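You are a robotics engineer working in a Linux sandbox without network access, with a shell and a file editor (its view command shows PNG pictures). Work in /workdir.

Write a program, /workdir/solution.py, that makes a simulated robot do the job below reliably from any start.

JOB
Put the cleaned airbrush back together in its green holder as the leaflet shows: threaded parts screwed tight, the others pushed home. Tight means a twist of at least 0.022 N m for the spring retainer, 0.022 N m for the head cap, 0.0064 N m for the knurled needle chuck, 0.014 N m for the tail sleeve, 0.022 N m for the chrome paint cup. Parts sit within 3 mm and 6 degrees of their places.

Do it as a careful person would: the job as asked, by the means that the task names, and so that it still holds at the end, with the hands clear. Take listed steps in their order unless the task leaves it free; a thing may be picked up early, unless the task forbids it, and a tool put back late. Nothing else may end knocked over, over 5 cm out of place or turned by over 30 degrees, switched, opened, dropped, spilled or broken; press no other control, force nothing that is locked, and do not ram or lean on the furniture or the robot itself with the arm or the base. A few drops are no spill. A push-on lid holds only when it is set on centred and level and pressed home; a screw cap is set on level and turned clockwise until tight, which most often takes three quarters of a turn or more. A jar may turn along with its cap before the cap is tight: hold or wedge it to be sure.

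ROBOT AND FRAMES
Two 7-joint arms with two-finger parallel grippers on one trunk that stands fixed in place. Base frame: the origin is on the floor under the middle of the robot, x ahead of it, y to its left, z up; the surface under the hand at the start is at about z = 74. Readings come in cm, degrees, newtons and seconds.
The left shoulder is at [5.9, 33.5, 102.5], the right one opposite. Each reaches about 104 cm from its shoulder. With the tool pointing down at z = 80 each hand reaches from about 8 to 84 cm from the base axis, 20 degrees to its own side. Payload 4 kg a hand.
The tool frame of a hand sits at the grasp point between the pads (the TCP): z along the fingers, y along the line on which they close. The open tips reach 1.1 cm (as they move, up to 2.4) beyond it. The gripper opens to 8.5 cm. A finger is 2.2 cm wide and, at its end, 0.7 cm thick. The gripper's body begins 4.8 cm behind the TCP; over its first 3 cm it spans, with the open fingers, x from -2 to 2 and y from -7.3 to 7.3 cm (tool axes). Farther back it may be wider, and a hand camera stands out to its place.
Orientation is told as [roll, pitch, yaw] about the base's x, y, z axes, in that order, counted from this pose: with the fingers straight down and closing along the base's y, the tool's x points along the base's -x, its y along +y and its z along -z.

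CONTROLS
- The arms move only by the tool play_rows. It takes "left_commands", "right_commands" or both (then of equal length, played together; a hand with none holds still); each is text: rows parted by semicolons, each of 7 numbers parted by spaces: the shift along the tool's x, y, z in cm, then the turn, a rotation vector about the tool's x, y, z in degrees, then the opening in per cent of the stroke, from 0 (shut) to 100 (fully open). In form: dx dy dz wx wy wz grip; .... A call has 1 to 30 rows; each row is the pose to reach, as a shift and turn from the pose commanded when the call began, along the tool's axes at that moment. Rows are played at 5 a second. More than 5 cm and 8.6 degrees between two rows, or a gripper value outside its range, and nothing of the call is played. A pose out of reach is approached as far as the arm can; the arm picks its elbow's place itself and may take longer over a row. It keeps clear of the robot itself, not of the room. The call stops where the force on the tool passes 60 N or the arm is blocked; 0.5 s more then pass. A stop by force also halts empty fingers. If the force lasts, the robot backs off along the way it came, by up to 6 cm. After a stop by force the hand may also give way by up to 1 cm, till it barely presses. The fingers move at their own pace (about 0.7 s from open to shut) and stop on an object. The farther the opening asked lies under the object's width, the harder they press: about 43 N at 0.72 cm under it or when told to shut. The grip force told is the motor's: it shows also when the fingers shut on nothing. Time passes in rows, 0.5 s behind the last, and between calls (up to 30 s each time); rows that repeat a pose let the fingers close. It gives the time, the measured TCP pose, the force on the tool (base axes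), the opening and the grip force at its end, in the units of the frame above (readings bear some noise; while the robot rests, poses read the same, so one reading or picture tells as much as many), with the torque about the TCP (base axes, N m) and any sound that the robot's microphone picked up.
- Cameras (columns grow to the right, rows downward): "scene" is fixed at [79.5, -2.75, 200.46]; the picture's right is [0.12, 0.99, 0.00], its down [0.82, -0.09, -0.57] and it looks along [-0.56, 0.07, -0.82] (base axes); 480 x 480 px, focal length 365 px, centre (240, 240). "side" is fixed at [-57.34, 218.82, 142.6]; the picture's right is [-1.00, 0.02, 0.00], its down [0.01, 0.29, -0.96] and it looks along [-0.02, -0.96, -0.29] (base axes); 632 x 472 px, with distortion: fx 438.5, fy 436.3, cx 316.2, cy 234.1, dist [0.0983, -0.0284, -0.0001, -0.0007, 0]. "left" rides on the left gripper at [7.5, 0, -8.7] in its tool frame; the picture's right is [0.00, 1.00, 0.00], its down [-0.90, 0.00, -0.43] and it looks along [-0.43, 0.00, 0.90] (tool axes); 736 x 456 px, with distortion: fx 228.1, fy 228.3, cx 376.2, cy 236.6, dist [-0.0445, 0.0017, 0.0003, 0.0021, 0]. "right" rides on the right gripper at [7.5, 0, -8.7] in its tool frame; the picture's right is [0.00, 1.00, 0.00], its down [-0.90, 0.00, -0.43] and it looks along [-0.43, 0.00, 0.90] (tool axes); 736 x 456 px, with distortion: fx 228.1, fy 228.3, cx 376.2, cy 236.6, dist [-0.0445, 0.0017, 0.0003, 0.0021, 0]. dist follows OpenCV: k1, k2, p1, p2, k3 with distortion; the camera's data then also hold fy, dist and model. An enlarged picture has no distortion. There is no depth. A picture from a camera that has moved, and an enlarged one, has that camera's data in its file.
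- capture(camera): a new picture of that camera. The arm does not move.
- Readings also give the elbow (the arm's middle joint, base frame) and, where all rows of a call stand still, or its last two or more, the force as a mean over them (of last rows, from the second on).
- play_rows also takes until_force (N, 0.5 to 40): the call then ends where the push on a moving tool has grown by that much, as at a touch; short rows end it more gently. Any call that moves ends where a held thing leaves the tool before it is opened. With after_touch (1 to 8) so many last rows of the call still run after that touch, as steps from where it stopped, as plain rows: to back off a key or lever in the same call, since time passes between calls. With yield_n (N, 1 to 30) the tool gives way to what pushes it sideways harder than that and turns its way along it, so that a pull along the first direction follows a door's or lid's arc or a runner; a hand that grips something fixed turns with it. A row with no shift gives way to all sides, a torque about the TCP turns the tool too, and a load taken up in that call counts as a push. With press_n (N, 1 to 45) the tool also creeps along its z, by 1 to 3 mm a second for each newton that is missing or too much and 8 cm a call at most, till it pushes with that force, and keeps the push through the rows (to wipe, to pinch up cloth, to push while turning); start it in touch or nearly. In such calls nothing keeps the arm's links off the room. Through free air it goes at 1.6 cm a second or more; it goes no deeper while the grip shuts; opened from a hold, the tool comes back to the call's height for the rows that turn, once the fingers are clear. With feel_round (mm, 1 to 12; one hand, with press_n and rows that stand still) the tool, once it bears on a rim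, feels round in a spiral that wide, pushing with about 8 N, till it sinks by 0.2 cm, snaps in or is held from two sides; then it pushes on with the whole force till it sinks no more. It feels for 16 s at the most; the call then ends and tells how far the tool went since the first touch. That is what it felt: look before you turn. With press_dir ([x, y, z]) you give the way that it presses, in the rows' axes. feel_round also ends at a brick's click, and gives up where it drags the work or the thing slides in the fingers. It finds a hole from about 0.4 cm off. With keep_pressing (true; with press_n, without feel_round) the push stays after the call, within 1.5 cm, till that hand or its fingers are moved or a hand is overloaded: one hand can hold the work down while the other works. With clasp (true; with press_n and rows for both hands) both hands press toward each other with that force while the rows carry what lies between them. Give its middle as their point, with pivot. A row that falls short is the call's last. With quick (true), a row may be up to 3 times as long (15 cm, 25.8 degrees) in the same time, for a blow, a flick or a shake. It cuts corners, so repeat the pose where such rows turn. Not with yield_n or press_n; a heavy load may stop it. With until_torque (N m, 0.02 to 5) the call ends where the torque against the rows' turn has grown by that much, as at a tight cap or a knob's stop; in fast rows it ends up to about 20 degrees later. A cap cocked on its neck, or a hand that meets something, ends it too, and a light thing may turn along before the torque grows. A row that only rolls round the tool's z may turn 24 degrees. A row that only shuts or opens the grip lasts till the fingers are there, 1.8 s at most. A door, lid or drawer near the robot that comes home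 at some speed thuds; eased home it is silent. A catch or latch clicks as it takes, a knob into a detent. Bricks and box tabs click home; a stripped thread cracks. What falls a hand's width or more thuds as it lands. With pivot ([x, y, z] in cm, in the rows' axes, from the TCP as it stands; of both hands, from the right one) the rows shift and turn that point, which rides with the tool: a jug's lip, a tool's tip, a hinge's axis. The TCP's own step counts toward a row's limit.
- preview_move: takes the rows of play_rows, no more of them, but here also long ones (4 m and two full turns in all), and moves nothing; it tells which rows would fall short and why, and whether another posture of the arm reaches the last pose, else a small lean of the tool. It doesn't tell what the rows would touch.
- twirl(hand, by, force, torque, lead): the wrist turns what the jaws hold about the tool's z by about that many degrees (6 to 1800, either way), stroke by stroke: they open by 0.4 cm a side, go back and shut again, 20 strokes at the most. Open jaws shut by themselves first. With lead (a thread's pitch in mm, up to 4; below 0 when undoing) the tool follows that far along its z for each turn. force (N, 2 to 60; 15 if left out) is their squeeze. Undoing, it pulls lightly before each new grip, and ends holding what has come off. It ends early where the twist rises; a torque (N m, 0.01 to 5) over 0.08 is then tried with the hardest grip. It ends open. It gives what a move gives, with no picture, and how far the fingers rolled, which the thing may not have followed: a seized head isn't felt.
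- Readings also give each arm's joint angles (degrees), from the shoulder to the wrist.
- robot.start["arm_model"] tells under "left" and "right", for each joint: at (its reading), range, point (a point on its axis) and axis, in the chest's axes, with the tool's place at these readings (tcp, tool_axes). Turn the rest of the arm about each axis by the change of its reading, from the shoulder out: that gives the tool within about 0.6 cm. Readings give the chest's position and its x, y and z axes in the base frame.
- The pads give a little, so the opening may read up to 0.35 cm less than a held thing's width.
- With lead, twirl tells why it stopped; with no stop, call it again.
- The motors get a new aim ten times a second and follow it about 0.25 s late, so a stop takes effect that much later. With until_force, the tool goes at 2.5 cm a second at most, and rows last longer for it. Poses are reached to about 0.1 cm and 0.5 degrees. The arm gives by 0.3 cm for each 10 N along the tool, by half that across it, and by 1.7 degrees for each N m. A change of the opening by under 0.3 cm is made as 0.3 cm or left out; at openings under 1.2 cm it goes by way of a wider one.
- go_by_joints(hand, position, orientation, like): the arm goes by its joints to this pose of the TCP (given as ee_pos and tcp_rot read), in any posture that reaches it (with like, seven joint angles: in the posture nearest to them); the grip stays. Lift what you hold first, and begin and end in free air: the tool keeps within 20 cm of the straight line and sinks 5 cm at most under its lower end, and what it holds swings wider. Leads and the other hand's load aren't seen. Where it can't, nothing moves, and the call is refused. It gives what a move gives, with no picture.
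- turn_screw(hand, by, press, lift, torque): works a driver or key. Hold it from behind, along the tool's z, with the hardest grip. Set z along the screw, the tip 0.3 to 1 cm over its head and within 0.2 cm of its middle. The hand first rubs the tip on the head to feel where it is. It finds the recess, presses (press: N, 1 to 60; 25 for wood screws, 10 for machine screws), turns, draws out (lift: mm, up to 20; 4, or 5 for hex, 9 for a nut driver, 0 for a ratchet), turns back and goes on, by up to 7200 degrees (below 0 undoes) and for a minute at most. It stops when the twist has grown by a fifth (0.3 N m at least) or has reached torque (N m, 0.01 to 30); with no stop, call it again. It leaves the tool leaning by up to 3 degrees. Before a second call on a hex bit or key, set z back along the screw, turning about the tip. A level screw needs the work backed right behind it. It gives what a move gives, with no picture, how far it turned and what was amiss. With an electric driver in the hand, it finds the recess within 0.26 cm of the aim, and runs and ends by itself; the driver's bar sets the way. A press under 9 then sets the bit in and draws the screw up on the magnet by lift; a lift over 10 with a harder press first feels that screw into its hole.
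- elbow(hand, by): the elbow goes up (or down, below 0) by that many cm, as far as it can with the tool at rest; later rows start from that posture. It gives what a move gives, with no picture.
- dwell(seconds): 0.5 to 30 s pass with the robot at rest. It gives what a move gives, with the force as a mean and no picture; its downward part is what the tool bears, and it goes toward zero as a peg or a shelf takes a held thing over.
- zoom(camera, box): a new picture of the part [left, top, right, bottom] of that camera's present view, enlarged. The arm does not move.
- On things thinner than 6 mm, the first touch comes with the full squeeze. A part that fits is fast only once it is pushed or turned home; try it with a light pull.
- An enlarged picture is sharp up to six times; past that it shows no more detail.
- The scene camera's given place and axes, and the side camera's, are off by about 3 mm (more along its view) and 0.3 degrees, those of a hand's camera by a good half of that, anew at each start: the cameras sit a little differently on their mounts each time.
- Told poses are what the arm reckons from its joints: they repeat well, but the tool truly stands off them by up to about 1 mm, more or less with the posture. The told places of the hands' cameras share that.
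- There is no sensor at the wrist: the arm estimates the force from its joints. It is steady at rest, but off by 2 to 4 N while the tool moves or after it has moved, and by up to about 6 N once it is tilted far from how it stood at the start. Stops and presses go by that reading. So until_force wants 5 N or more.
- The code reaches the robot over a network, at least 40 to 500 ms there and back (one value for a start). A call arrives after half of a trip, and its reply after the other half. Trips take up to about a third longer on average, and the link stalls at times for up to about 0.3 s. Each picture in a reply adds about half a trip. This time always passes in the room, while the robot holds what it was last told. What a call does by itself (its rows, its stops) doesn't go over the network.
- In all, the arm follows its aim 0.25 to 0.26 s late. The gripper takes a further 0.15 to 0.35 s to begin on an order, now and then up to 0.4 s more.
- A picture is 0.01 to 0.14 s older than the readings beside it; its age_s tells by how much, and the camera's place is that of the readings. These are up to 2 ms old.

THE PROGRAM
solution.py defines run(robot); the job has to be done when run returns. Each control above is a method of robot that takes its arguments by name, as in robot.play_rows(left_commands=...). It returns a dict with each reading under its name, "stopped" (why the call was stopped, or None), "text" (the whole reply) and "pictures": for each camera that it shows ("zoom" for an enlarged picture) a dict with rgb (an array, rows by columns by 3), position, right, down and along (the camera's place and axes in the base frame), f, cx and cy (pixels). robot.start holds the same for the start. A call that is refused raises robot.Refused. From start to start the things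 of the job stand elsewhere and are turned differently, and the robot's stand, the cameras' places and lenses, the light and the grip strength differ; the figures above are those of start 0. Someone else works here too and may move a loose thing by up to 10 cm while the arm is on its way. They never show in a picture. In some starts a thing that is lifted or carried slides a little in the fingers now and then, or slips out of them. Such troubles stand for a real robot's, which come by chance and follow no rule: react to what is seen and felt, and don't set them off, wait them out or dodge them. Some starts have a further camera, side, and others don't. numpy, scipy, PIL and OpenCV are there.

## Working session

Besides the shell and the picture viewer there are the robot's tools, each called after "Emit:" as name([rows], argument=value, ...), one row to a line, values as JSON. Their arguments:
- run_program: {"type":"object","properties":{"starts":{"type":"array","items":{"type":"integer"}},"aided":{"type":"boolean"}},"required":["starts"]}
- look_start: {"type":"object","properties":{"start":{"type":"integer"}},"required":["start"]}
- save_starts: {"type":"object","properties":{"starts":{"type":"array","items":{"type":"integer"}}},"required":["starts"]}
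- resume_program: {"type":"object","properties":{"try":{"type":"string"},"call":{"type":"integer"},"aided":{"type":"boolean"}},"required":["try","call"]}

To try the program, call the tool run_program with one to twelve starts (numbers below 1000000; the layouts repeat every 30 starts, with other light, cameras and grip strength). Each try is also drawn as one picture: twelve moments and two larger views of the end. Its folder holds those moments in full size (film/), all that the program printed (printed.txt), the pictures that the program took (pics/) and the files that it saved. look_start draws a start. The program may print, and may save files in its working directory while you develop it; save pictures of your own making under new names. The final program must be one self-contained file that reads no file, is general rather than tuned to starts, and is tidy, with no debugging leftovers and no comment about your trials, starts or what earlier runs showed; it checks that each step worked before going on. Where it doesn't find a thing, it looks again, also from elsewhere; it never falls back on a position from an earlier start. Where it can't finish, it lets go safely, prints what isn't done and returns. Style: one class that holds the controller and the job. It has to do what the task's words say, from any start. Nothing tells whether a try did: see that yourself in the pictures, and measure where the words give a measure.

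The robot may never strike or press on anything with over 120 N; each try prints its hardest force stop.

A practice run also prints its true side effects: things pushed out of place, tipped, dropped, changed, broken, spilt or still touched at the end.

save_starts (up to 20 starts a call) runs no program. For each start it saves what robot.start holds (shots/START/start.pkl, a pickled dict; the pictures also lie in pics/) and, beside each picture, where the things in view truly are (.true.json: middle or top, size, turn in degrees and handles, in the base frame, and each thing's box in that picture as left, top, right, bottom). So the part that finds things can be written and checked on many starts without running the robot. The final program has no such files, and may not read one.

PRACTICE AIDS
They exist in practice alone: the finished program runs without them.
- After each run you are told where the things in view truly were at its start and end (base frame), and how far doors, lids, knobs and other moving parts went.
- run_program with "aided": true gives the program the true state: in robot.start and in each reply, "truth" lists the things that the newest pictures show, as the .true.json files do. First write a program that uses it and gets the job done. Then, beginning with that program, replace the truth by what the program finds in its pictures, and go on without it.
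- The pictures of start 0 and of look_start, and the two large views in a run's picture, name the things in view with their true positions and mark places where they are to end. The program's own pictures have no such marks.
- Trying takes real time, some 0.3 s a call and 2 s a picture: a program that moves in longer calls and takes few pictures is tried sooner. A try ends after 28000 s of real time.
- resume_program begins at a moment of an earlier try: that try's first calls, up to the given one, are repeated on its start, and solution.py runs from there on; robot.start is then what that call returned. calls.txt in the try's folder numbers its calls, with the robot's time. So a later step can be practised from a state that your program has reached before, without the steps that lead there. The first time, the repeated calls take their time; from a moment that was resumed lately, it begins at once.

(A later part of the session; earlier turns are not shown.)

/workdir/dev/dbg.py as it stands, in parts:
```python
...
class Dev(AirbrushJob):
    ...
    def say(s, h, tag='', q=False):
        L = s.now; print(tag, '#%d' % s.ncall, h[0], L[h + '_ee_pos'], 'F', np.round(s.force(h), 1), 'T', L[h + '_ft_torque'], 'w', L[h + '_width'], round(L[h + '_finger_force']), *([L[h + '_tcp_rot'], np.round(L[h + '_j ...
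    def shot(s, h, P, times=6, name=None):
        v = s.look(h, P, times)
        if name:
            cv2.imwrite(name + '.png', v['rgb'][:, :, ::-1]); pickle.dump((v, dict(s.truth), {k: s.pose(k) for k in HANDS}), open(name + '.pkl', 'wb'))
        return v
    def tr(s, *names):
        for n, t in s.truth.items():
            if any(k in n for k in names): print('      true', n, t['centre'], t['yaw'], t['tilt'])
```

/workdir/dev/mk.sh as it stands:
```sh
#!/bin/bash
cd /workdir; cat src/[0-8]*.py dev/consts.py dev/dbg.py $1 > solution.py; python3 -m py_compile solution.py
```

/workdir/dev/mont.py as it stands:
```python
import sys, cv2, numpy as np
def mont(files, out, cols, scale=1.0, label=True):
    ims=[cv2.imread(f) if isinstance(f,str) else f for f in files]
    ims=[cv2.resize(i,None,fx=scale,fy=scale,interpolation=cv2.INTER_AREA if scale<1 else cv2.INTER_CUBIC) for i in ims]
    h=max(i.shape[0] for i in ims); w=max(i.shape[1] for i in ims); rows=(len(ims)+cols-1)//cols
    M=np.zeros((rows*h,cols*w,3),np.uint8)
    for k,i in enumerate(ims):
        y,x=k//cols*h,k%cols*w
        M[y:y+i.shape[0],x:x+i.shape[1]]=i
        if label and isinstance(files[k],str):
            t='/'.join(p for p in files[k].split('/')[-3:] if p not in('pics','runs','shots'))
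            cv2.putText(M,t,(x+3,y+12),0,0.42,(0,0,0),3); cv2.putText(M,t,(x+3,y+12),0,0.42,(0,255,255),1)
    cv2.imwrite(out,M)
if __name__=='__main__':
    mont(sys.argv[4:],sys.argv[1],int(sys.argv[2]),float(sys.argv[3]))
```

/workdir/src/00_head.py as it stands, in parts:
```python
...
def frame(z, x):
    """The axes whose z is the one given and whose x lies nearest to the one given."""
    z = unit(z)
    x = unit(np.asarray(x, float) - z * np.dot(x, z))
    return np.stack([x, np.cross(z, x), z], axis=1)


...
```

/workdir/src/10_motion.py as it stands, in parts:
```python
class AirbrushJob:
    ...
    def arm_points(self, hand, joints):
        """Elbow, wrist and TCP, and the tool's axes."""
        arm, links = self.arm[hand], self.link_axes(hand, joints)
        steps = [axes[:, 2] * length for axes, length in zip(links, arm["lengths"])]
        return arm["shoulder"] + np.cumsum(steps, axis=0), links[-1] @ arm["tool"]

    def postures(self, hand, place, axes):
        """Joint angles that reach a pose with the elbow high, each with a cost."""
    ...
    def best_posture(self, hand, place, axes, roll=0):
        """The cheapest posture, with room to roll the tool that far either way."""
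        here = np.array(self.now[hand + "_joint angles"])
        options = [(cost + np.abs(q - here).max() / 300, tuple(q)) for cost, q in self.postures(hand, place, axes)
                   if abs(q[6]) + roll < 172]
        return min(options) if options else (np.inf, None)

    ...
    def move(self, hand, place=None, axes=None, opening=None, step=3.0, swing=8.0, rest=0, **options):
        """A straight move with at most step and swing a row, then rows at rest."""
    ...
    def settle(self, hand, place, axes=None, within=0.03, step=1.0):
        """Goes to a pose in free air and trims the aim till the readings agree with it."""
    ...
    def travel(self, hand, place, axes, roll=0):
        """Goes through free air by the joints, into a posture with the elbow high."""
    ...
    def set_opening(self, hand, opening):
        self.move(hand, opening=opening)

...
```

View /workdir/v/a.png

```text
The path /workdir/v/a.png does not exist. Please provide a valid path.
```

```bash
cd /workdir; tail -2 runs/012_start7/calls.txt; cat > dev/e1.py <<'EOF'
def run(robot):
    j = Dev(robot); L, R = 'left', 'right'
    j.move(R, [39.5, -23, 86], opening=2); j.settle(R, [39.5, -23, 80.7]); j.shot(R, [39.5, -23, 78], 6, 'a_pick'); j.set_opening(R, 0); j.say(R, 'gripped'); j.shot(R, [39.5, -23, 78], 6, 'b_picked')
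    j.move(R, [39.5, -23, 83], step=0.5); j.move(R, [39.5, -23, 97]); 
    W = frame(Y, Z)
    j.travel(R, [38, -24, 96], W, 80); j.say(R, 'level', 1)
    j.move(R, [33, -24, 88]); 
    j.travel(L, [33, -7.0, 97], frame(-Z, -Y)); j.move(L, [33, -9.3, 88], opening=3); j.settle(L, [33, -9.3, 83.9]); j.say(L, 'steady'); j.set_opening(L, 0); j.say(L, 'steady', 1)
    j.settle(R, [33, -19.1, 82.05]); j.say(R, 'in line', 1)
    j.shot(R, [33, -13, 82], 6, 'c_line_r'); j.shot(L, [33, -13.5, 82], 5, 'd_line_l'); j.tr('barrel', 'tube')
    j.settle(R, [33, -19.1, 82.05], frame(Y, -X)); j.say(R, 'rolled', 1)
    j.shot(R, [33, -13, 82], 6, 'e_line_r'); j.shot(L, [33, -13.5, 82], 5, 'f_line_l'); j.tr('barrel', 'tube')
    j.settle(R, [33, -19.1, 82.05], W); j.say(R, 'back', 1)
EOF
dev/mk.sh dev/e1.py
```

```text
114 198.2 s zoom
115 208.3 s go_by_joints
```

Emit:
resume_program(try="runs/012_start7", call=115, aided=true)

```text
start 7: the program crashed; ended at 228 s after 15 calls; force stops 0; side effects: ab tube is still touched; picture: runs/013_start7/film.png
truly, at the start (base frame, cm): airbrush holder middle [43.0, -11.5, 78.5], turned -90.0 degrees; bare airbrush barrel middle [32.7, -11.8, 75.5], turned 0.0 degrees; return spring middle [46.5, -23.0, 77.0], turned -90.0 degrees; trigger button middle [32.5, -23.0, 77.1], turned -90.0 degrees; needle tube middle [39.5, -23.0, 77.1], turned -90.0 degrees; spring retainer middle [32.5, -30.0, 76.9], turned -90.0 degrees; brass nozzle middle [36.0, 0.0, 77.3], turned -90.0 degrees; head cap middle [44.0, 0.0, 77.2], turned -90.0 degrees; long needle middle [39.5, -36.9, 80.8], turned -90.0 degrees; knurled needle chuck middle [39.5, -30.0, 77.1], turned -90.0 degrees; tail sleeve middle [46.5, -30.0, 77.7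], turned -90.0 degrees; chrome paint cup middle [41.3, 6.8, 76.0], turned 75.0 degrees; paint cup lid middle [53.5, -14.4, 75.8], turned -143.0 degrees; airbrush board middle [42.0, -11.5, 76.7], turned -90.0 degrees; airbrush leaflet middle [70.2, -2.8, 87.3], turned -98.0 degrees; orange t-shirt middle [67.3, -65.2, 77.6], its own corners (two of the hem, then the upper outer ends) [[67.8, -73.1, 74.5], [66.9, -65.9, 74.5], [77.1, -60.2, 74.5], [59.6, -70.7, 74.5]], the middle of its top edge [69.6, -56.8, 74.9], 21% lying open
truly, at the end (base frame, cm): airbrush holder middle [33.1, -9.9, 78.5], turned -90.0 degrees; bare airbrush barrel middle [33.1, -9.4, 80.6], turned 91.0 degrees; return spring middle [46.5, -23.0, 77.0], turned -90.0 degrees; trigger button middle [33.1, -9.9, 83.3], turned -91.0 degrees; needle tube middle [39.5, -23.1, 93.4], turned -90.0 degrees; spring retainer middle [32.5, -30.0, 76.9], turned -90.0 degrees; brass nozzle middle [36.0, 0.0, 77.3], turned -90.0 degrees; head cap middle [44.0, 0.0, 77.2], turned -90.0 degrees; long needle middle [39.5, -36.9, 80.8], turned -90.0 degrees; tail sleeve middle [46.5, -30.0, 77.7], turned -90.0 degrees; chrome paint cup middle [41.3, 6.9, 76.1], turned 75.0 degrees; paint cup lid middle [53.5, -14.4, 75.8], turned -143.0 degrees; airbrush board middle [42.0, -11.5, 76.7], turned -90.0 degrees; airbrush leaflet middle [70.2, -2.8, 87.3], turned -98.0 degrees
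gripped #11 r [39.54, -22.89, 80.66] F [-1.2  0.6  0.5] T [-0.24, -0.33, 0.04] w 0.43 41
Traceback (most recent call last):
  File "solution.py", line 208, in travel
    reply = self.call("go_by_joints", hand=hand, position=place.tolist(), orientation=angles.tolist(),
  File "solution.py", line 275, in call
    r = super().call(control, **kw); s.ncall += 1
  File "solution.py", line 66, in call
    reply = getattr(self.robot, control)(**arguments)
Refused: it found no way there; nothing moved

During handling of the above exception, another exception occurred:

Traceback (most recent call last):
  File "solution.py", line 296, in run
    j.travel(R, [38, -24, 96], W, 80); j.say(R, 'level', 1)
    ~~~~~~~~^^^^^^^^^^^^^^^^^^^^^^^^^
  File "solution.py", line 211, in travel
    raise Trouble(str(refusal))
<run_path>.Trouble: it found no way there; nothing moved
```

```bash
cd /workdir; d=$(ls -d runs/* | tail -1); rm -f v/a.png; python3 dev/mont.py v/a.png 2 1 $d/[a-f]_*.png
```

```text
(no output)
```

View /workdir/v/a.png

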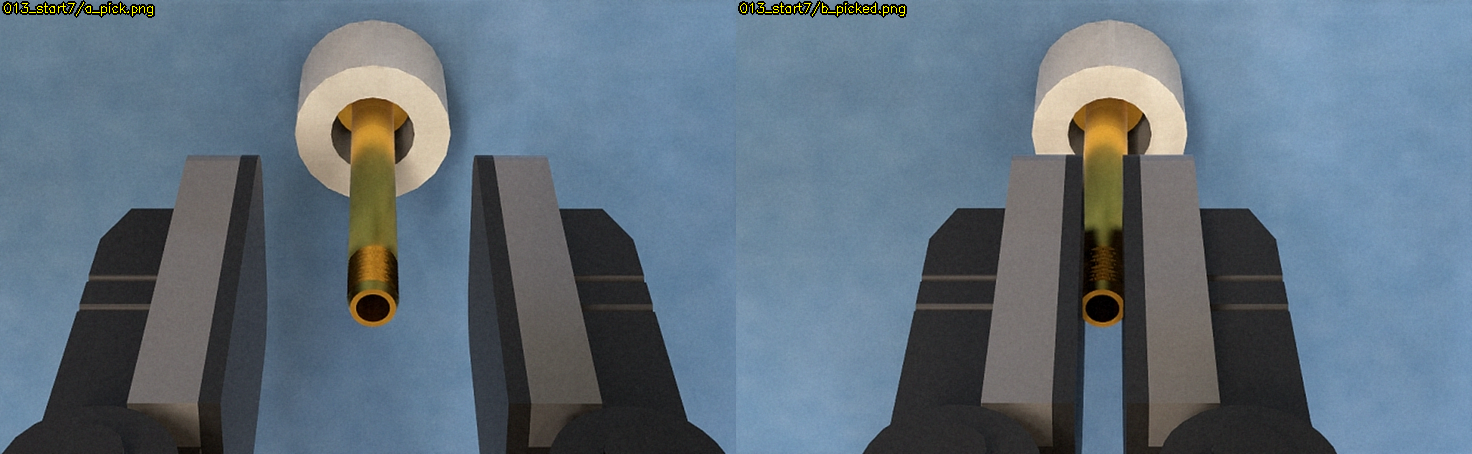

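```bash
cd /workdir; cat > dev/k1.py <<'EOF'
import glob
exec(''.join(open(f).read() for f in sorted(glob.glob('src/[0-8]*.py'))+['dev/consts.py','dev/dbg.py']))
r=types.SimpleNamespace(start=pickle.load(open('shots/0/start.pkl','rb'))); j=Dev(r)
np.set_printoptions(precision=0)
q0=np.array([17,11,0,110,0,60,74.])
j.now['right_joint angles']=q0
c,q=j.best_posture('right',np.array([38,-24,96.]),frame(Y,Z),80); q=np.array(q); print(q)
for s in np.linspace(0,1,9):
    P,R=j.arm_points('right',q0+(q-q0)*s); print(P[2],R[:,2].round(1)*10,P[0])
EOF
python3 dev/k1.py
```

```text
[-43.  55. -12. 118. 127. -87. -12.]
[ 39. -23.  97.] [ -0.  -0. -10.] [ 14. -31. 144.]
[ 50. -31.  94.] [  2.  -1. -10.] [ 18. -31. 143.]
[ 58. -35.  92.] [ 4. -2. -9.] [ 22. -33. 142.]
[ 64. -36.  91.] [ 6. -1. -8.] [ 26. -35. 140.]
[ 66. -34.  88.] [ 6.  2. -7.] [ 29. -39. 138.]
[ 64. -30.  87.] [ 6.  4. -7.] [ 31. -43. 135.]
[ 57. -26.  87.] [ 4.  7. -5.] [ 32. -47. 133.]
[ 48. -23.  90.] [ 2.  9. -3.] [ 32. -52. 130.]
[ 38. -24.  96.] [-0. 10.  0.] [ 32. -57. 127.]
```

```bash
cd /workdir; ls; ls dev src runs; cat src/00_head.py; cat src/10_motion.py
```

```text
__pycache__
dev
pics
runs
shots
solution.py
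src
start0
v
dev:
consts.py
dbg.py
e1.py
k1.py
kin.py
lib.py
mk.sh
mont.py
truth.py

runs:
002_start1
003_start0
004_start0
005_start7
006_start7
007_start7
008_start7
009_start7
010_start7
011_start7
012_start7
013_start7

src:
00_head.py
10_motion.py
"""Puts the airbrush back together in its holder, in the order of the leaflet.

Lengths are in cm, angles in degrees and forces in N; places are in the base
frame unless a name or comment says otherwise.
"""
import cv2
import numpy as np
from scipy import ndimage, optimize
from scipy.spatial.transform import Rotation

X, Y, Z = np.eye(3)
HANDS = ("left", "right")
OTHER = {"left": "right", "right": "left"}
SIDE = {"left": 1, "right": -1}
TOOL_DOWN = np.diag([-1.0, 1.0, -1.0])
STROKE = 8.5
CAMERA_AT = np.array([7.5, 0.0, -8.7])
CAMERA_AXES = np.array([[0.0, 1.0, 0.0], [-0.9026, 0.0, -0.4305], [-0.4305, 0.0, 0.9026]]).T


class Trouble(Exception):
    """A step did not work out."""


def unit(v):
    v = np.asarray(v, float)
    return v / np.linalg.norm(v)


def turn(axis, degrees):
    return Rotation.from_rotvec(unit(axis) * degrees, degrees=True).as_matrix()


def frame(z, x):
    """The axes whose z is the one given and whose x lies nearest to the one given."""
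    z = unit(z)
    x = unit(np.asarray(x, float) - z * np.dot(x, z))
    return np.stack([x, np.cross(z, x), z], axis=1)


def angle_between(a, b):
    return float(np.degrees(np.arccos(np.clip(unit(a) @ unit(b), -1, 1))))


def tip_reach(width):
    """How far the finger tips stand beyond the TCP at this opening."""
    return np.sqrt(5.7 ** 2 - (width / 2 - 0.535) ** 2) - 3.28


class AirbrushJob:
    """The two arms, their cameras and the steps of the job."""

    def __init__(self, robot):
        self.robot = robot
        self.now = robot.start
        self.aim = {h: self.pose(h) for h in HANDS}
        self.opening = {h: min(STROKE, self.width(h)) for h in HANDS}
        self.mount = {h: np.zeros(6) for h in HANDS}
        self.lens = {h: robot.start["pictures"][h] for h in HANDS}
        self.arm = {h: self.arm_sizes(h) for h in HANDS}
        self.sounds = []

    # ------------------------------------------------------------------ readings

    def call(self, control, **arguments):
        reply = getattr(self.robot, control)(**arguments)
        if "left_ee_pos" in reply:
            self.now = reply
        self.sounds += [line for line in reply["text"].splitlines() if line.startswith("heard")]
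        return reply

    def pose(self, hand):
        rotation = Rotation.from_euler("xyz", self.now[hand + "_tcp_rot"], degrees=True)
        return np.array(self.now[hand + "_ee_pos"], float), rotation.as_matrix() @ TOOL_DOWN

    def width(self, hand):
        return self.now[hand + "_width"]

    def force(self, hand):
        return np.array(self.now.get(hand + "_mean force", self.now[hand + "_wrist_force"]), float)

    # ------------------------------------------------------------------ postures

    def arm_sizes(self, hand):
        model = self.robot.start["arm_model"][hand]
        points = np.array(model["point"]) + self.robot.start["chest position"]
        tcp = np.array(model["tcp"]) + self.robot.start["chest position"]
        lengths = np.linalg.norm([points[3] - points[1], points[5] - points[3], tcp - points[5]], axis=1)
        tool = self.link_axes(hand, model["at"])[-1].T @ np.array(model["tool_axes"]).T
        return dict(shoulder=points[1], lengths=lengths, range=np.array(model["range"]), tool=np.round(tool))

    @staticmethod
    def link_axes(hand, joints):
        """The axes of the upper arm, the forearm and the hand."""
        q = np.array(joints, float) * [-SIDE[hand], 1, SIDE[hand], 1, SIDE[hand], 1, SIDE[hand]]
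        upper = Rotation.from_euler("ZYZ", q[:3], degrees=True).as_matrix()
        fore = upper @ turn(Y, q[3])
        return upper, fore, fore @ Rotation.from_euler("ZYZ", q[4:], degrees=True).as_matrix()

    def arm_points(self, hand, joints):
        """Elbow, wrist and TCP, and the tool's axes."""
        arm, links = self.arm[hand], self.link_axes(hand, joints)
        steps = [axes[:, 2] * length for axes, length in zip(links, arm["lengths"])]
        return arm["shoulder"] + np.cumsum(steps, axis=0), links[-1] @ arm["tool"]

    def postures(self, hand, place, axes):
        """Joint angles that reach a pose with the elbow high, each with a cost."""
        arm, side = self.arm[hand], SIDE[hand]
        upper, fore, tool = arm["lengths"]
        line = place - axes[:, 2] * tool - arm["shoulder"]
        span = np.linalg.norm(line)
        cosine = (span ** 2 - upper ** 2 - fore ** 2) / (2 * upper * fore)
        if abs(cosine) > 0.97:
            return []
        along = (span ** 2 + upper ** 2 - fore ** 2) / (2 * span)
        high = frame(line, Z)[:, 0] * np.sqrt(upper ** 2 - along ** 2)
        found = []
        for swivel in range(-50, 51, 10):
            elbow = unit(line) * along + turn(line, swivel) @ high
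            if (arm["shoulder"] + elbow)[2] < 100 or side * (arm["shoulder"] + elbow)[1] > self.elbow_room(hand):
                continue
            first = frame(elbow, line - elbow)
            second = first @ turn(Y, np.degrees(np.arccos(cosine)))
            shoulder = self.zyz(first)
            wrist = self.zyz(second.T @ axes @ arm["tool"].T)
            for flip in (0, 1):
                q = np.r_[shoulder, np.degrees(np.arccos(cosine)), wrist * [1, 1 - 2 * flip, 1] + [180 * flip, 0, 180 * flip]]
                q = (q * [-side, 1, side, 1, side, 1, side] + 180) % 360 - 180
                margin = np.minimum(q - arm["range"][:, 0], arm["range"][:, 1] - q)
                if margin.min() > 3:
                    cost = (swivel / 40) ** 2 + np.sum(np.maximum(0, 1 - margin / 35) ** 2) * 4 + max(0, 1 - abs(q[5]) / 25) * 2
                    found.append((cost, q))
        return found

    @staticmethod
    def zyz(m):
        return np.degrees([np.arctan2(m[1, 2], m[0, 2]), np.arccos(np.clip(m[2, 2], -1, 1)), np.arctan2(m[2, 1], -m[2, 0])])

    def elbow_room(self, hand):
        """How far the elbow may stand out to its own side."""
        return 62

    def best_posture(self, hand, place, axes, roll=0):
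        """The cheapest posture, with room to roll the tool that far either way."""
        here = np.array(self.now[hand + "_joint angles"])
        options = [(cost + np.abs(q - here).max() / 300, tuple(q)) for cost, q in self.postures(hand, place, axes)
                   if abs(q[6]) + roll < 172]
        return min(options) if options else (np.inf, None)

    # -------------------------------------------------------------------- moving

    def play(self, hand, poses, opening=None, **options):
        """Plays poses given in the base frame. Tells whether a touch or twist ended them."""
        if opening is not None:
            self.opening[hand] = float(np.clip(opening, 0, STROKE))
        for first in range(0, len(poses), 30):
            (place, axes), batch = self.aim[hand], poses[first:first + 30]
            rows = [[*(axes.T @ (p - place)), *Rotation.from_matrix(axes.T @ r).as_rotvec(degrees=True),
                     self.opening[hand] / STROKE * 100] for p, r in batch]
            text = ";".join(" ".join(f"{value:.4f}" for value in row) for row in rows)
            reply = self.call("play_rows", **{hand + "_commands": text}, **options)
            short = f"{hand} hand out of reach" in reply["text"]
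            if short or reply["stopped"] or "press_n" in options:
                self.aim[hand] = self.pose(hand)
            else:
                self.aim[hand] = batch[-1]
            if short:
                raise Trouble(f"the {hand} hand can't reach its aim")
            if reply["stopped"]:
                if "as was asked" not in reply["stopped"]:
                    raise Trouble(reply["stopped"])
                return True
        return False

    def move(self, hand, place=None, axes=None, opening=None, step=3.0, swing=8.0, rest=0, **options):
        """A straight move with at most step and swing a row, then rows at rest."""
        start, start_axes = self.aim[hand]
        place = start if place is None else np.array(place, float)
        axes = start_axes if axes is None else axes
        rotation = Rotation.from_matrix(start_axes.T @ axes).as_rotvec(degrees=True)
        count = int(np.ceil(max(np.linalg.norm(place - start) / step, np.linalg.norm(rotation) / swing, 1e-6)))
        shares = list(np.arange(1, count + 1) / count) + [1.0] * rest
        poses = [(start + (place - start) * s, start_axes @ Rotation.from_rotvec(rotation * s, degrees=True).as_matrix())
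                 for s in shares]
        return self.play(hand, poses, opening, **options)

    def settle(self, hand, place, axes=None, within=0.03, step=1.0):
        """Goes to a pose in free air and trims the aim till the readings agree with it."""
        place = np.array(place, float)
        axes = self.aim[hand][1] if axes is None else axes
        self.move(hand, place, axes, step=step, rest=2)
        for _ in range(7):
            at, at_axes = self.pose(hand)
            slant = Rotation.from_matrix(axes @ at_axes.T)
            if np.linalg.norm(place - at) <= within and np.degrees(slant.magnitude()) < 0.35:
                break
            aim, aim_axes = self.aim[hand]
            self.move(hand, aim + 0.7 * (place - at), Rotation.from_rotvec(slant.as_rotvec() * 0.7).as_matrix() @ aim_axes, rest=2)

    def travel(self, hand, place, axes, roll=0):
        """Goes through free air by the joints, into a posture with the elbow high."""
        place = np.array(place, float)
        posture = self.best_posture(hand, place, axes, roll)[1]
        if posture is None:
            raise Trouble(f"no posture of the {hand} arm reaches {np.round(place)}")
        angles = Rotation.from_matrix(axes @ TOOL_DOWN).as_euler("xyz", degrees=True)
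        try:
            reply = self.call("go_by_joints", hand=hand, position=place.tolist(), orientation=angles.tolist(),
                              like=[float(q) for q in posture])
        except self.robot.Refused as refusal:
            raise Trouble(str(refusal))
        self.aim[hand] = self.pose(hand) if reply["stopped"] else (place, axes)
        if reply["stopped"]:
            raise Trouble(reply["stopped"])

    def set_opening(self, hand, opening):
        self.move(hand, opening=opening)

    # ------------------------------------------------------------------- cameras

    def mounted(self, hand, place, axes, mount=None):
        """A hand camera's told place and axes, corrected for how it sits on its mount."""
        mount = self.mount[hand] if mount is None else mount
        return place + axes @ mount[:3], axes @ Rotation.from_rotvec(mount[3:], degrees=True).as_matrix()

    def as_view(self, hand, picture):
        told = np.array(picture["position"], float), frame(picture["along"], picture["right"])
        place, axes = self.mounted(hand, *told)
        return dict(rgb=picture["rgb"], place=place, axes=axes, told=told, dist=picture.get("dist"),
                    focal=np.array([picture["f"], picture.get("fy", picture["f"])]),
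                    centre=np.array([picture["cx"], picture["cy"]]))

    @staticmethod
    def project(view, points):
        local = (np.asarray(points, float) - view["place"]) @ view["axes"]
        flat = local[..., :2] / np.maximum(local[..., 2:], 1e-3)
        if view["dist"] is not None:
            k1, k2, p1, p2, k3 = view["dist"]
            x, y = flat[..., 0], flat[..., 1]
            r2 = x * x + y * y
            radial = 1 + r2 * (k1 + r2 * (k2 + r2 * k3))
            flat = np.stack([x * radial + 2 * p1 * x * y + p2 * (r2 + 2 * x * x),
                             y * radial + p1 * (r2 + 2 * y * y) + 2 * p2 * x * y], axis=-1)
        return flat * view["focal"] + view["centre"]

    def look(self, hand, point=None, times=6.0):
        """A picture of a hand's camera: the whole, or enlarged around a point."""
        if point is None:
            return self.as_view(hand, self.call("capture", camera=hand)["pictures"][hand])
        place, axes = self.pose(hand)
        lens = dict(self.lens[hand], position=place + axes @ CAMERA_AT,
                    right=axes @ CAMERA_AXES[:, 0], along=axes @ CAMERA_AXES[:, 2])
        size = np.array(lens["rgb"].shape[1::-1])
        half = size / times / 2
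        middle = np.clip(self.project(self.as_view(hand, lens), point), half, size - half)
        box = [int(round(value)) for value in (*(middle - half), *(middle + half))]
        return self.as_view(hand, self.call("zoom", camera=hand, box=box)["pictures"]["zoom"])
```

```bash
cd /workdir; cat dev/mk.sh dev/consts.py dev/dbg.py dev/e1.py dev/mont.py dev/truth.py; tail -5 runs/013_start7/calls.txt
```

```text
#!/bin/bash
cd /workdir; cat src/[0-8]*.py dev/consts.py dev/dbg.py $1 > solution.py; python3 -m py_compile solution.py
ARM_MODEL = {'left': {'at': [41.68, 21.5, -6.81, 81.43, 2.57, 77.18, 131.4], 'range': [[-175.0, 175.0], [-126.0, 126.0], [-175.0, 175.0], [2.0, 145.0], [-175.0, 175.0], [-117.0, 117.0], [-175.0, 175.0]], 'point': [[6.0, 33.0, -12.84], [6.36, 33.4, 0.0], [12.54, 28.75, 19.57], [17.83, 23.2, 39.17], [30.8, 7.53, 34.59], [37.62, -0.23, 32.24], [37.62, -0.25, 15.5]], 'axis': [[0.0, 0.0, -1.0], [0.6649, 0.7469, 0.0], [0.2738, -0.2437, 0.9304], [0.7426, 0.6683, -0.0435], [0.6452, -0.7313, -0.2214], [0.7499, 0.6615, 0.0003], [0.0006, -0.0003, -1.0]], 'slides': [False, False, False, False, False, False, False], 'tcp': [37.63, -0.25, 1.29], 'tool_axes': [[-1.0, -0.0003, -0.0006], [-0.0003, 1.0, -0.0003], [0.0006, -0.0003, -1.0]]}, 'right': {'at': [39.15, 34.6, 81.74, 90.43, -34.27, 84.91, -135.67], 'range': [[-175.0, 175.0], [-126.0, 126.0], [-175.0, 175.0], [2.0, 145.0], [-175.0, 175.0], [-117.0, 117.0], [-175.0, 175.0]], 'point': [[6.0, -33.0, -12.84], [6.34, -33.42, 0.0], [16.01, -26.37, 17.32], [25.62, -18.43, 34.27], [40.83, -32.52, 32.09], [48.4, -39.87, 31.16], [48.4, -39.89, 14.41]], 'axis': [[0.0, 0.0, 1.0], [-0.6314, 0.7755, 0.0], [-0.4404, -0.3586, -0.8231], [0.5409, 0.6257, -0.562], [-0.7132, 0.6954, 0.0878], [0.698, 0.7161, -0.0013], [0.0002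, 0.0017, 1.0]], 'slides': [False, False, False, False, False, False, False], 'tcp': [48.4, -39.91, 0.21], 'tool_axes': [[-1.0, -0.0011, 0.0002], [-0.0011, 1.0, -0.0017], [-0.0002, -0.0017, -1.0]]}}
LENS = {'f': 228.1, 'fy': 228.3, 'cx': 376.2, 'cy': 236.6, 'dist': [-0.0445, 0.0017, 0.0003, 0.0021, 0.0]}

import pickle, sys, types
np.set_printoptions(precision=2, suppress=True, linewidth=200)
_START = pickle.load(open('/workdir/shots/7/start.pkl', 'rb')) if False else None
class Dev(AirbrushJob):
    ncall = 0
    def __init__(s, robot):
        if 'arm_model' not in robot.start: robot.start['arm_model'] = ARM_MODEL
        robot.start.setdefault('pictures', {})
        for h in HANDS:
            if h not in robot.start['pictures']:
                robot.start['pictures'][h] = dict(LENS, rgb=np.zeros((456, 736, 3), np.uint8))
        s.truth = {}
        super().__init__(robot)
    def call(s, control, **kw):
        r = super().call(control, **kw); s.ncall += 1
        for t in r.get('truth', []): s.truth[t['name']] = t
        if control not in ('zoom', 'capture'):
            out = [l for l in r['text'].split('\n') if l and not l.startswith(('t:', 'left_', 'right_', 'chest', 'left joints allow', 'right joints allow', 'stops so far')) and 'as was asked' not in l]
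            if out: print('   >>', s.ncall, ' | '.join(out)[:300])
        return r
    def say(s, h, tag='', q=False):
        L = s.now; print(tag, '#%d' % s.ncall, h[0], L[h + '_ee_pos'], 'F', np.round(s.force(h), 1), 'T', L[h + '_ft_torque'], 'w', L[h + '_width'], round(L[h + '_finger_force']), *([L[h + '_tcp_rot'], np.round(L[h + '_joint angles'])] if q else []))
    def shot(s, h, P, times=6, name=None):
        v = s.look(h, P, times)
        if name:
            cv2.imwrite(name + '.png', v['rgb'][:, :, ::-1]); pickle.dump((v, dict(s.truth), {k: s.pose(k) for k in HANDS}), open(name + '.pkl', 'wb'))
        return v
    def tr(s, *names):
        for n, t in s.truth.items():
            if any(k in n for k in names): print('      true', n, t['centre'], t['yaw'], t['tilt'])
def run(robot):
    j = Dev(robot); L, R = 'left', 'right'
    j.move(R, [39.5, -23, 86], opening=2); j.settle(R, [39.5, -23, 80.7]); j.shot(R, [39.5, -23, 78], 6, 'a_pick'); j.set_opening(R, 0); j.say(R, 'gripped'); j.shot(R, [39.5, -23, 78], 6, 'b_picked')
    j.move(R, [39.5, -23, 83], step=0.5); j.move(R, [39.5, -23, 97]); 
    W = frame(Y, Z)
    j.travel(R, [38, -24, 96], W, 80); j.say(R, 'level', 1)
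    j.move(R, [33, -24, 88]); 
    j.travel(L, [33, -7.0, 97], frame(-Z, -Y)); j.move(L, [33, -9.3, 88], opening=3); j.settle(L, [33, -9.3, 83.9]); j.say(L, 'steady'); j.set_opening(L, 0); j.say(L, 'steady', 1)
    j.settle(R, [33, -19.1, 82.05]); j.say(R, 'in line', 1)
    j.shot(R, [33, -13, 82], 6, 'c_line_r'); j.shot(L, [33, -13.5, 82], 5, 'd_line_l'); j.tr('barrel', 'tube')
    j.settle(R, [33, -19.1, 82.05], frame(Y, -X)); j.say(R, 'rolled', 1)
    j.shot(R, [33, -13, 82], 6, 'e_line_r'); j.shot(L, [33, -13.5, 82], 5, 'f_line_l'); j.tr('barrel', 'tube')
    j.settle(R, [33, -19.1, 82.05], W); j.say(R, 'back', 1)
import sys, cv2, numpy as np
def mont(files, out, cols, scale=1.0, label=True):
    ims=[cv2.imread(f) if isinstance(f,str) else f for f in files]
    ims=[cv2.resize(i,None,fx=scale,fy=scale,interpolation=cv2.INTER_AREA if scale<1 else cv2.INTER_CUBIC) for i in ims]
    h=max(i.shape[0] for i in ims); w=max(i.shape[1] for i in ims); rows=(len(ims)+cols-1)//cols
    M=np.zeros((rows*h,cols*w,3),np.uint8)
    for k,i in enumerate(ims):
        y,x=k//cols*h,k%cols*w
        M[y:y+i.shape[0],x:x+i.shape[1]]=i
        if label and isinstance(files[k],str):
            t='/'.join(p for p in files[k].split('/')[-3:] if p not in('pics','runs','shots'))
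            cv2.putText(M,t,(x+3,y+12),0,0.42,(0,0,0),3); cv2.putText(M,t,(x+3,y+12),0,0.42,(0,255,255),1)
    cv2.imwrite(out,M)
if __name__=='__main__':
    mont(sys.argv[4:],sys.argv[1],int(sys.argv[2]),float(sys.argv[3]))
import json,glob,numpy as np
def truth(s):
    T={}
    for f in glob.glob(f'/workdir/shots/{s}/pics/*.true.json'):
        for t in json.load(open(f))['things']: T[t['name']]=t
    return T
if __name__=='__main__':
  import pickle
  for s in range(20):
    T=truth(s); st=pickle.load(open(f'/workdir/shots/{s}/start.pkl','rb'))
    print(s, list(st['pictures']), st['left_ee_pos'], st['right_ee_pos'])
    for n in ['airbrush board','airbrush holder','bare airbrush barrel','chrome paint cup','paint cup lid','long needle','trigger button','head cap','airbrush leaflet']:
        if n in T: t=T[n]; print('    ',n[-8:],t['centre'],t['yaw'],t['tilt'],t['foot_top_z'], t['size'] if 'board' in n else '',end=';')
    print(); print('     other',[(n,T[n]['centre']) for n in T if not any(k in n for k in ['airbrush','needle','spring','trigger','nozzle','head cap','tail','paint cup'])])
125 222.2 s zoom
126 223.9 s play_rows
127 224.1 s zoom
128 226.1 s play_rows
129 227.8 s play_rows
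```

View /workdir/start0/pics/000_left.png

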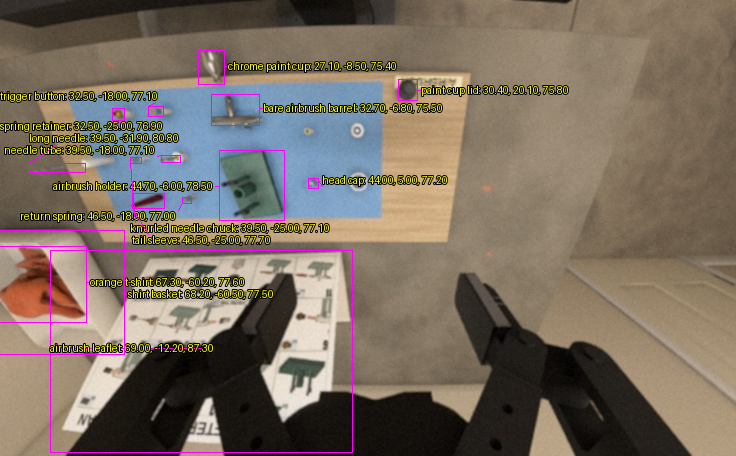

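```bash
cd /workdir; ls v runs/013_start7 runs/012_start7; cat runs/013_start7/printed.txt | tail -20; cat dev/k1.py
```

```text
runs/012_start7:
calls.txt
film
film.png
pics
printed.txt
solution.py

runs/013_start7:
a_pick.pkl
a_pick.png
b_picked.pkl
b_picked.png
calls.txt
film
film.png
pics
printed.txt
solution.py

v:
a.png
b.png
c.png
           ~~~~~~~~~~~~^^
Refused: it found no way there; nothing moved

During handling of the above exception, another exception occurred:

Traceback (most recent call last):
  File "solution.py", line 296, in run
    j.travel(R, [38, -24, 96], W, 80); j.say(R, 'level', 1)
    ~~~~~~~~^^^^^^^^^^^^^^^^^^^^^^^^^
  File "solution.py", line 211, in travel
    raise Trouble(str(refusal))
<run_path>.Trouble: it found no way there; nothing moved
import glob
exec(''.join(open(f).read() for f in sorted(glob.glob('src/[0-8]*.py'))+['dev/consts.py','dev/dbg.py']))
r=types.SimpleNamespace(start=pickle.load(open('shots/0/start.pkl','rb'))); j=Dev(r)
np.set_printoptions(precision=0)
q0=np.array([17,11,0,110,0,60,74.])
j.now['right_joint angles']=q0
c,q=j.best_posture('right',np.array([38,-24,96.]),frame(Y,Z),80); q=np.array(q); print(q)
for s in np.linspace(0,1,9):
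    P,R=j.arm_points('right',q0+(q-q0)*s); print(P[2],R[:,2].round(1)*10,P[0])
```

```bash
cd /workdir; cat > dev/k1.py <<'E'
import glob
exec(''.join(open(f).read() for f in sorted(glob.glob('src/[0-8]*.py'))+['dev/consts.py','dev/dbg.py']))
r=types.SimpleNamespace(start=pickle.load(open('shots/0/start.pkl','rb'))); j=Dev(r)
np.set_printoptions(precision=0)
h='right'
def best(P,R,flip):
    o=[(c,tuple(q)) for c,q in j.postures(h,np.array(P,float),R) if (q[5]<0)==flip and (not flip or q[4]>0)]
    if not o: return None
    c,q=min(o); pts,_=j.arm_points(h,q); return round(c,1),np.array(q),pts[0]
for P in [(30,-30,80),(30,-10,84),(30,12,84),(47,12,84),(47,-10,84),(62,-30,80),(62,-5,80),(62,10,80),(38,-37,86),(38,-25,100),(30,-25,100)]:
    print(P)
    for n,R in [('cam+y',frame(-Z,Y)),('cam-x',frame(-Z,-X)),('level',frame(Y,Z))]:
        print('   ',n,best(P,R,True),'|',best(P,R,False))
E
python3 dev/k1.py
```

```text
(30, -30, 80)
    cam+y None | None
    cam-x None | None
    level (np.float64(0.2), array([-42.,  79.,   9., 111., 135., -90.,  13.]), array([ 37., -61., 111.])) | (np.float64(2.4), array([ -35.,   80.,   17.,  111.,  -49.,   96., -161.]), array([ 40., -57., 110.]))
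(30, -10, 84)
    cam+y (np.float64(1.2), array([  77.,   28.,   43.,  124.,  149.,  -38., -102.]), array([ 11., -14., 140.])) | (np.float64(0.7), array([ 45.,  23.,   0., 124.,   0.,  33.,  45.]), array([ 18., -22., 141.]))
    cam-x (np.float64(1.2), array([ 77.,  28.,  43., 124., 149., -38., -12.]), array([ 11., -14., 140.])) | (np.float64(0.7), array([ 45.,  23.,   0., 124.,   0.,  33., 135.]), array([ 18., -22., 141.]))
    level (np.float64(1.7), array([-18.,  79.,   0., 133., 105., -81.,  30.]), array([ 46., -46., 111.])) | (np.float64(2.0), array([ -18.,   79.,    0.,  133.,  -75.,   81., -150.]), array([ 46., -46., 111.]))
(30, 12, 84)
    cam+y (np.float64(0.6), array([  87.,   46.,   42.,   90.,  145.,  -58., -124.]), array([  8.,  -3., 132.])) | (np.float64(0.0), array([62., 40.,  0., 90.,  0., 51., 28.]), array([ 19., -10., 135.]))
    cam-x (np.float64(0.6), array([ 87.,  46.,  42.,  90., 145., -58., -34.]), array([  8.,  -3., 132.])) | (np.float64(0.0), array([ 62.,  40.,   0.,  90.,   0.,  51., 118.]), array([ 19., -10., 135.]))
    level (np.float64(1.4), array([ 17.,  78., -17., 128.,  65., -85.,  30.]), array([ 46., -22., 111.])) | (np.float64(1.7), array([  17.,   78.,  -17.,  128., -115.,   85., -150.]), array([ 46., -22., 111.]))
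(47, 12, 84)
    cam+y (np.float64(0.8), array([  64.,   56.,   36.,   65.,  148.,  -69., -119.]), array([ 21.,  -2., 126.])) | (np.float64(0.0), array([48., 51.,  0., 65.,  0., 64., 42.]), array([ 28.,  -9., 129.]))
    cam-x (np.float64(0.8), array([ 64.,  56.,  36.,  65., 148., -69., -29.]), array([ 21.,  -2., 126.])) | (np.float64(0.0), array([ 48.,  51.,   0.,  65.,   0.,  64., 132.]), array([ 28.,  -9., 129.]))
    level (np.float64(0.1), array([ 13.,  73., -10., 102.,  75., -80.,  -3.]), array([ 46., -25., 115.])) | (np.float64(3.9), array([  26.,   73.,   10.,  102., -114.,   96.,  171.]), array([ 42., -16., 115.]))
(47, -10, 84)
    cam+y (np.float64(0.6), array([ 58.,  43.,  45.,  99., 143., -54., -88.]), array([ 21.,  -9., 133.])) | (np.float64(0.0), array([30., 35.,  0., 99.,  0., 46., 60.]), array([ 27., -21., 137.]))
    cam-x (np.float64(0.6), array([ 58.,  43.,  45.,  99., 143., -54.,   2.]), array([ 21.,  -9., 133.])) | (np.float64(0.1), array([ 19.,  36., -16.,  99.,  13.,  47., 138.]), array([ 30., -25., 136.]))
    level (np.float64(0.1), array([-17.,  73., -10., 105., 105., -82.,  -4.]), array([ 45., -45., 115.])) | (np.float64(2.6), array([-41.,  85., -45., 105., -49.,  50., 157.]), array([ 38., -61., 106.]))
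(62, -30, 80)
    cam+y (np.float64(0.6), array([ 24.,  53.,  38.,  81., 144., -58., -68.]), array([ 37., -20., 128.])) | (np.float64(0.0), array([ 4., 48.,  0., 81.,  0., 51., 86.]), array([ 38., -32., 131.]))
    cam-x (np.float64(0.6), array([ 24.,  53.,  38.,  81., 144., -58.,  22.]), array([ 37., -20., 128.])) | (np.float64(0.9), array([-16.,  53., -38.,  81.,  36.,  58., 151.]), array([ 39., -43., 128.]))
    level (np.float64(1.0), array([-37.,  90., -28.,  53., 135., -94., -45.]), array([ 40., -59., 102.])) | (np.float64(1.0), array([-37.,  90., -28.,  53., -45.,  94., 135.]), array([ 40., -59., 102.]))
(62, -5, 80)
    cam+y (np.float64(0.7), array([ 42.,  60.,  35.,  62., 147., -66., -98.]), array([ 33.,  -9., 124.])) | (np.float64(0.0), array([27., 56.,  0., 62.,  0., 61., 63.]), array([ 37., -18., 126.]))
    cam-x (np.float64(0.7), array([ 42.,  60.,  35.,  62., 147., -66.,  -8.]), array([ 33.,  -9., 124.])) | (np.float64(0.2), array([ 22.,  57., -12.,  62.,  11.,  62., 146.]), array([ 39., -20., 126.]))
    level (np.float64(0.1), array([ -8.,  83.,  -9.,  71., 100., -85., -27.]), array([ 48., -39., 108.])) | (np.float64(0.6), array([ -8.,  83.,  -9.,  71., -80.,  85., 153.]), array([ 48., -39., 108.]))
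(62, 10, 80)
    cam+y (np.float64(1.1), array([  45.,   72.,   31.,   30.,  150.,  -82., -119.]), array([ 35.,  -5., 115.])) | (np.float64(0.2), array([38., 71.,  0., 30.,  0., 80., 52.]), array([ 38.,  -9., 116.]))
    cam-x (np.float64(1.1), array([ 45.,  72.,  31.,  30., 150., -82., -29.]), array([ 35.,  -5., 115.])) | (np.float64(0.2), array([ 38.,  71.,   0.,  30.,   0.,  80., 142.]), array([ 38.,  -9., 116.]))
    level (np.float64(0.0), array([ 13.,  83.,   0.,  68.,  79., -84., -29.]), array([ 47., -24., 107.])) | (np.float64(0.4), array([  13.,   83.,    0.,   68., -101.,   84.,  151.]), array([ 47., -24., 107.]))
(38, -37, 86)
    cam+y (np.float64(1.3), array([ 39.,  31.,  63., 125., 141., -46., -41.]), array([ 23., -20., 139.])) | (np.float64(0.8), array([ -6.,  19.,   0., 125.,   0.,  36.,  96.]), array([ 20., -35., 142.]))
    cam-x (np.float64(1.3), array([ 39.,  31.,  63., 125., 141., -46.,  49.]), array([ 23., -20., 139.])) | (np.float64(1.1), array([  30.,   25.,   48.,  125.,  -28.,   41., -143.]), array([ 22., -25., 141.]))
    level (np.float64(1.9), array([ -41.,   71.,   10.,   96.,  133., -106.,   -3.]), array([ 36., -59., 116.])) | None
(38, -25, 100)
    cam+y (np.float64(1.3), array([ 80.,  29.,  93., 109., 150., -75., -67.]), array([ 10., -13., 139.])) | (np.float64(0.0), array([ 15.,   6.,   0., 109.,   0.,  65.,  75.]), array([ 11., -32., 144.]))
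    cam-x (np.float64(1.3), array([ 80.,  29.,  93., 109., 150., -75.,  23.]), array([ 10., -13., 139.])) | (np.float64(0.3), array([-46.,  16., -75., 109.,  16.,  67., 145.]), array([ 14., -42., 143.]))
    level (np.float64(0.5), array([-54.,  51., -26., 118., 131., -83., -23.]), array([ 26., -60., 129.])) | (np.float64(1.4), array([-54.,  51., -26., 118., -49.,  83., 157.]), array([ 26., -60., 129.]))
(30, -25, 100)
    cam+y (np.float64(1.9), array([104.,  28., 113., 120., 154., -74., -70.]), array([  2., -14., 140.])) | (np.float64(0.4), array([ -99.,    8., -126.,  120.,    7.,   65.,   60.]), array([  5., -39., 144.]))
    cam-x (np.float64(1.9), array([104.,  28., 113., 120., 154., -74.,  20.]), array([  2., -14., 140.])) | (np.float64(0.6), array([ -81.,   14., -115.,  120.,   14.,   67.,  139.]), array([  8., -44., 143.]))
    level (np.float64(1.4), array([-54.,  48., -14., 130., 135., -85., -10.]), array([ 25., -58., 131.])) | (np.float64(4.4), array([-54.,  48., -14., 130., -45.,  85., 170.]), array([ 25., -58., 131.]))
```

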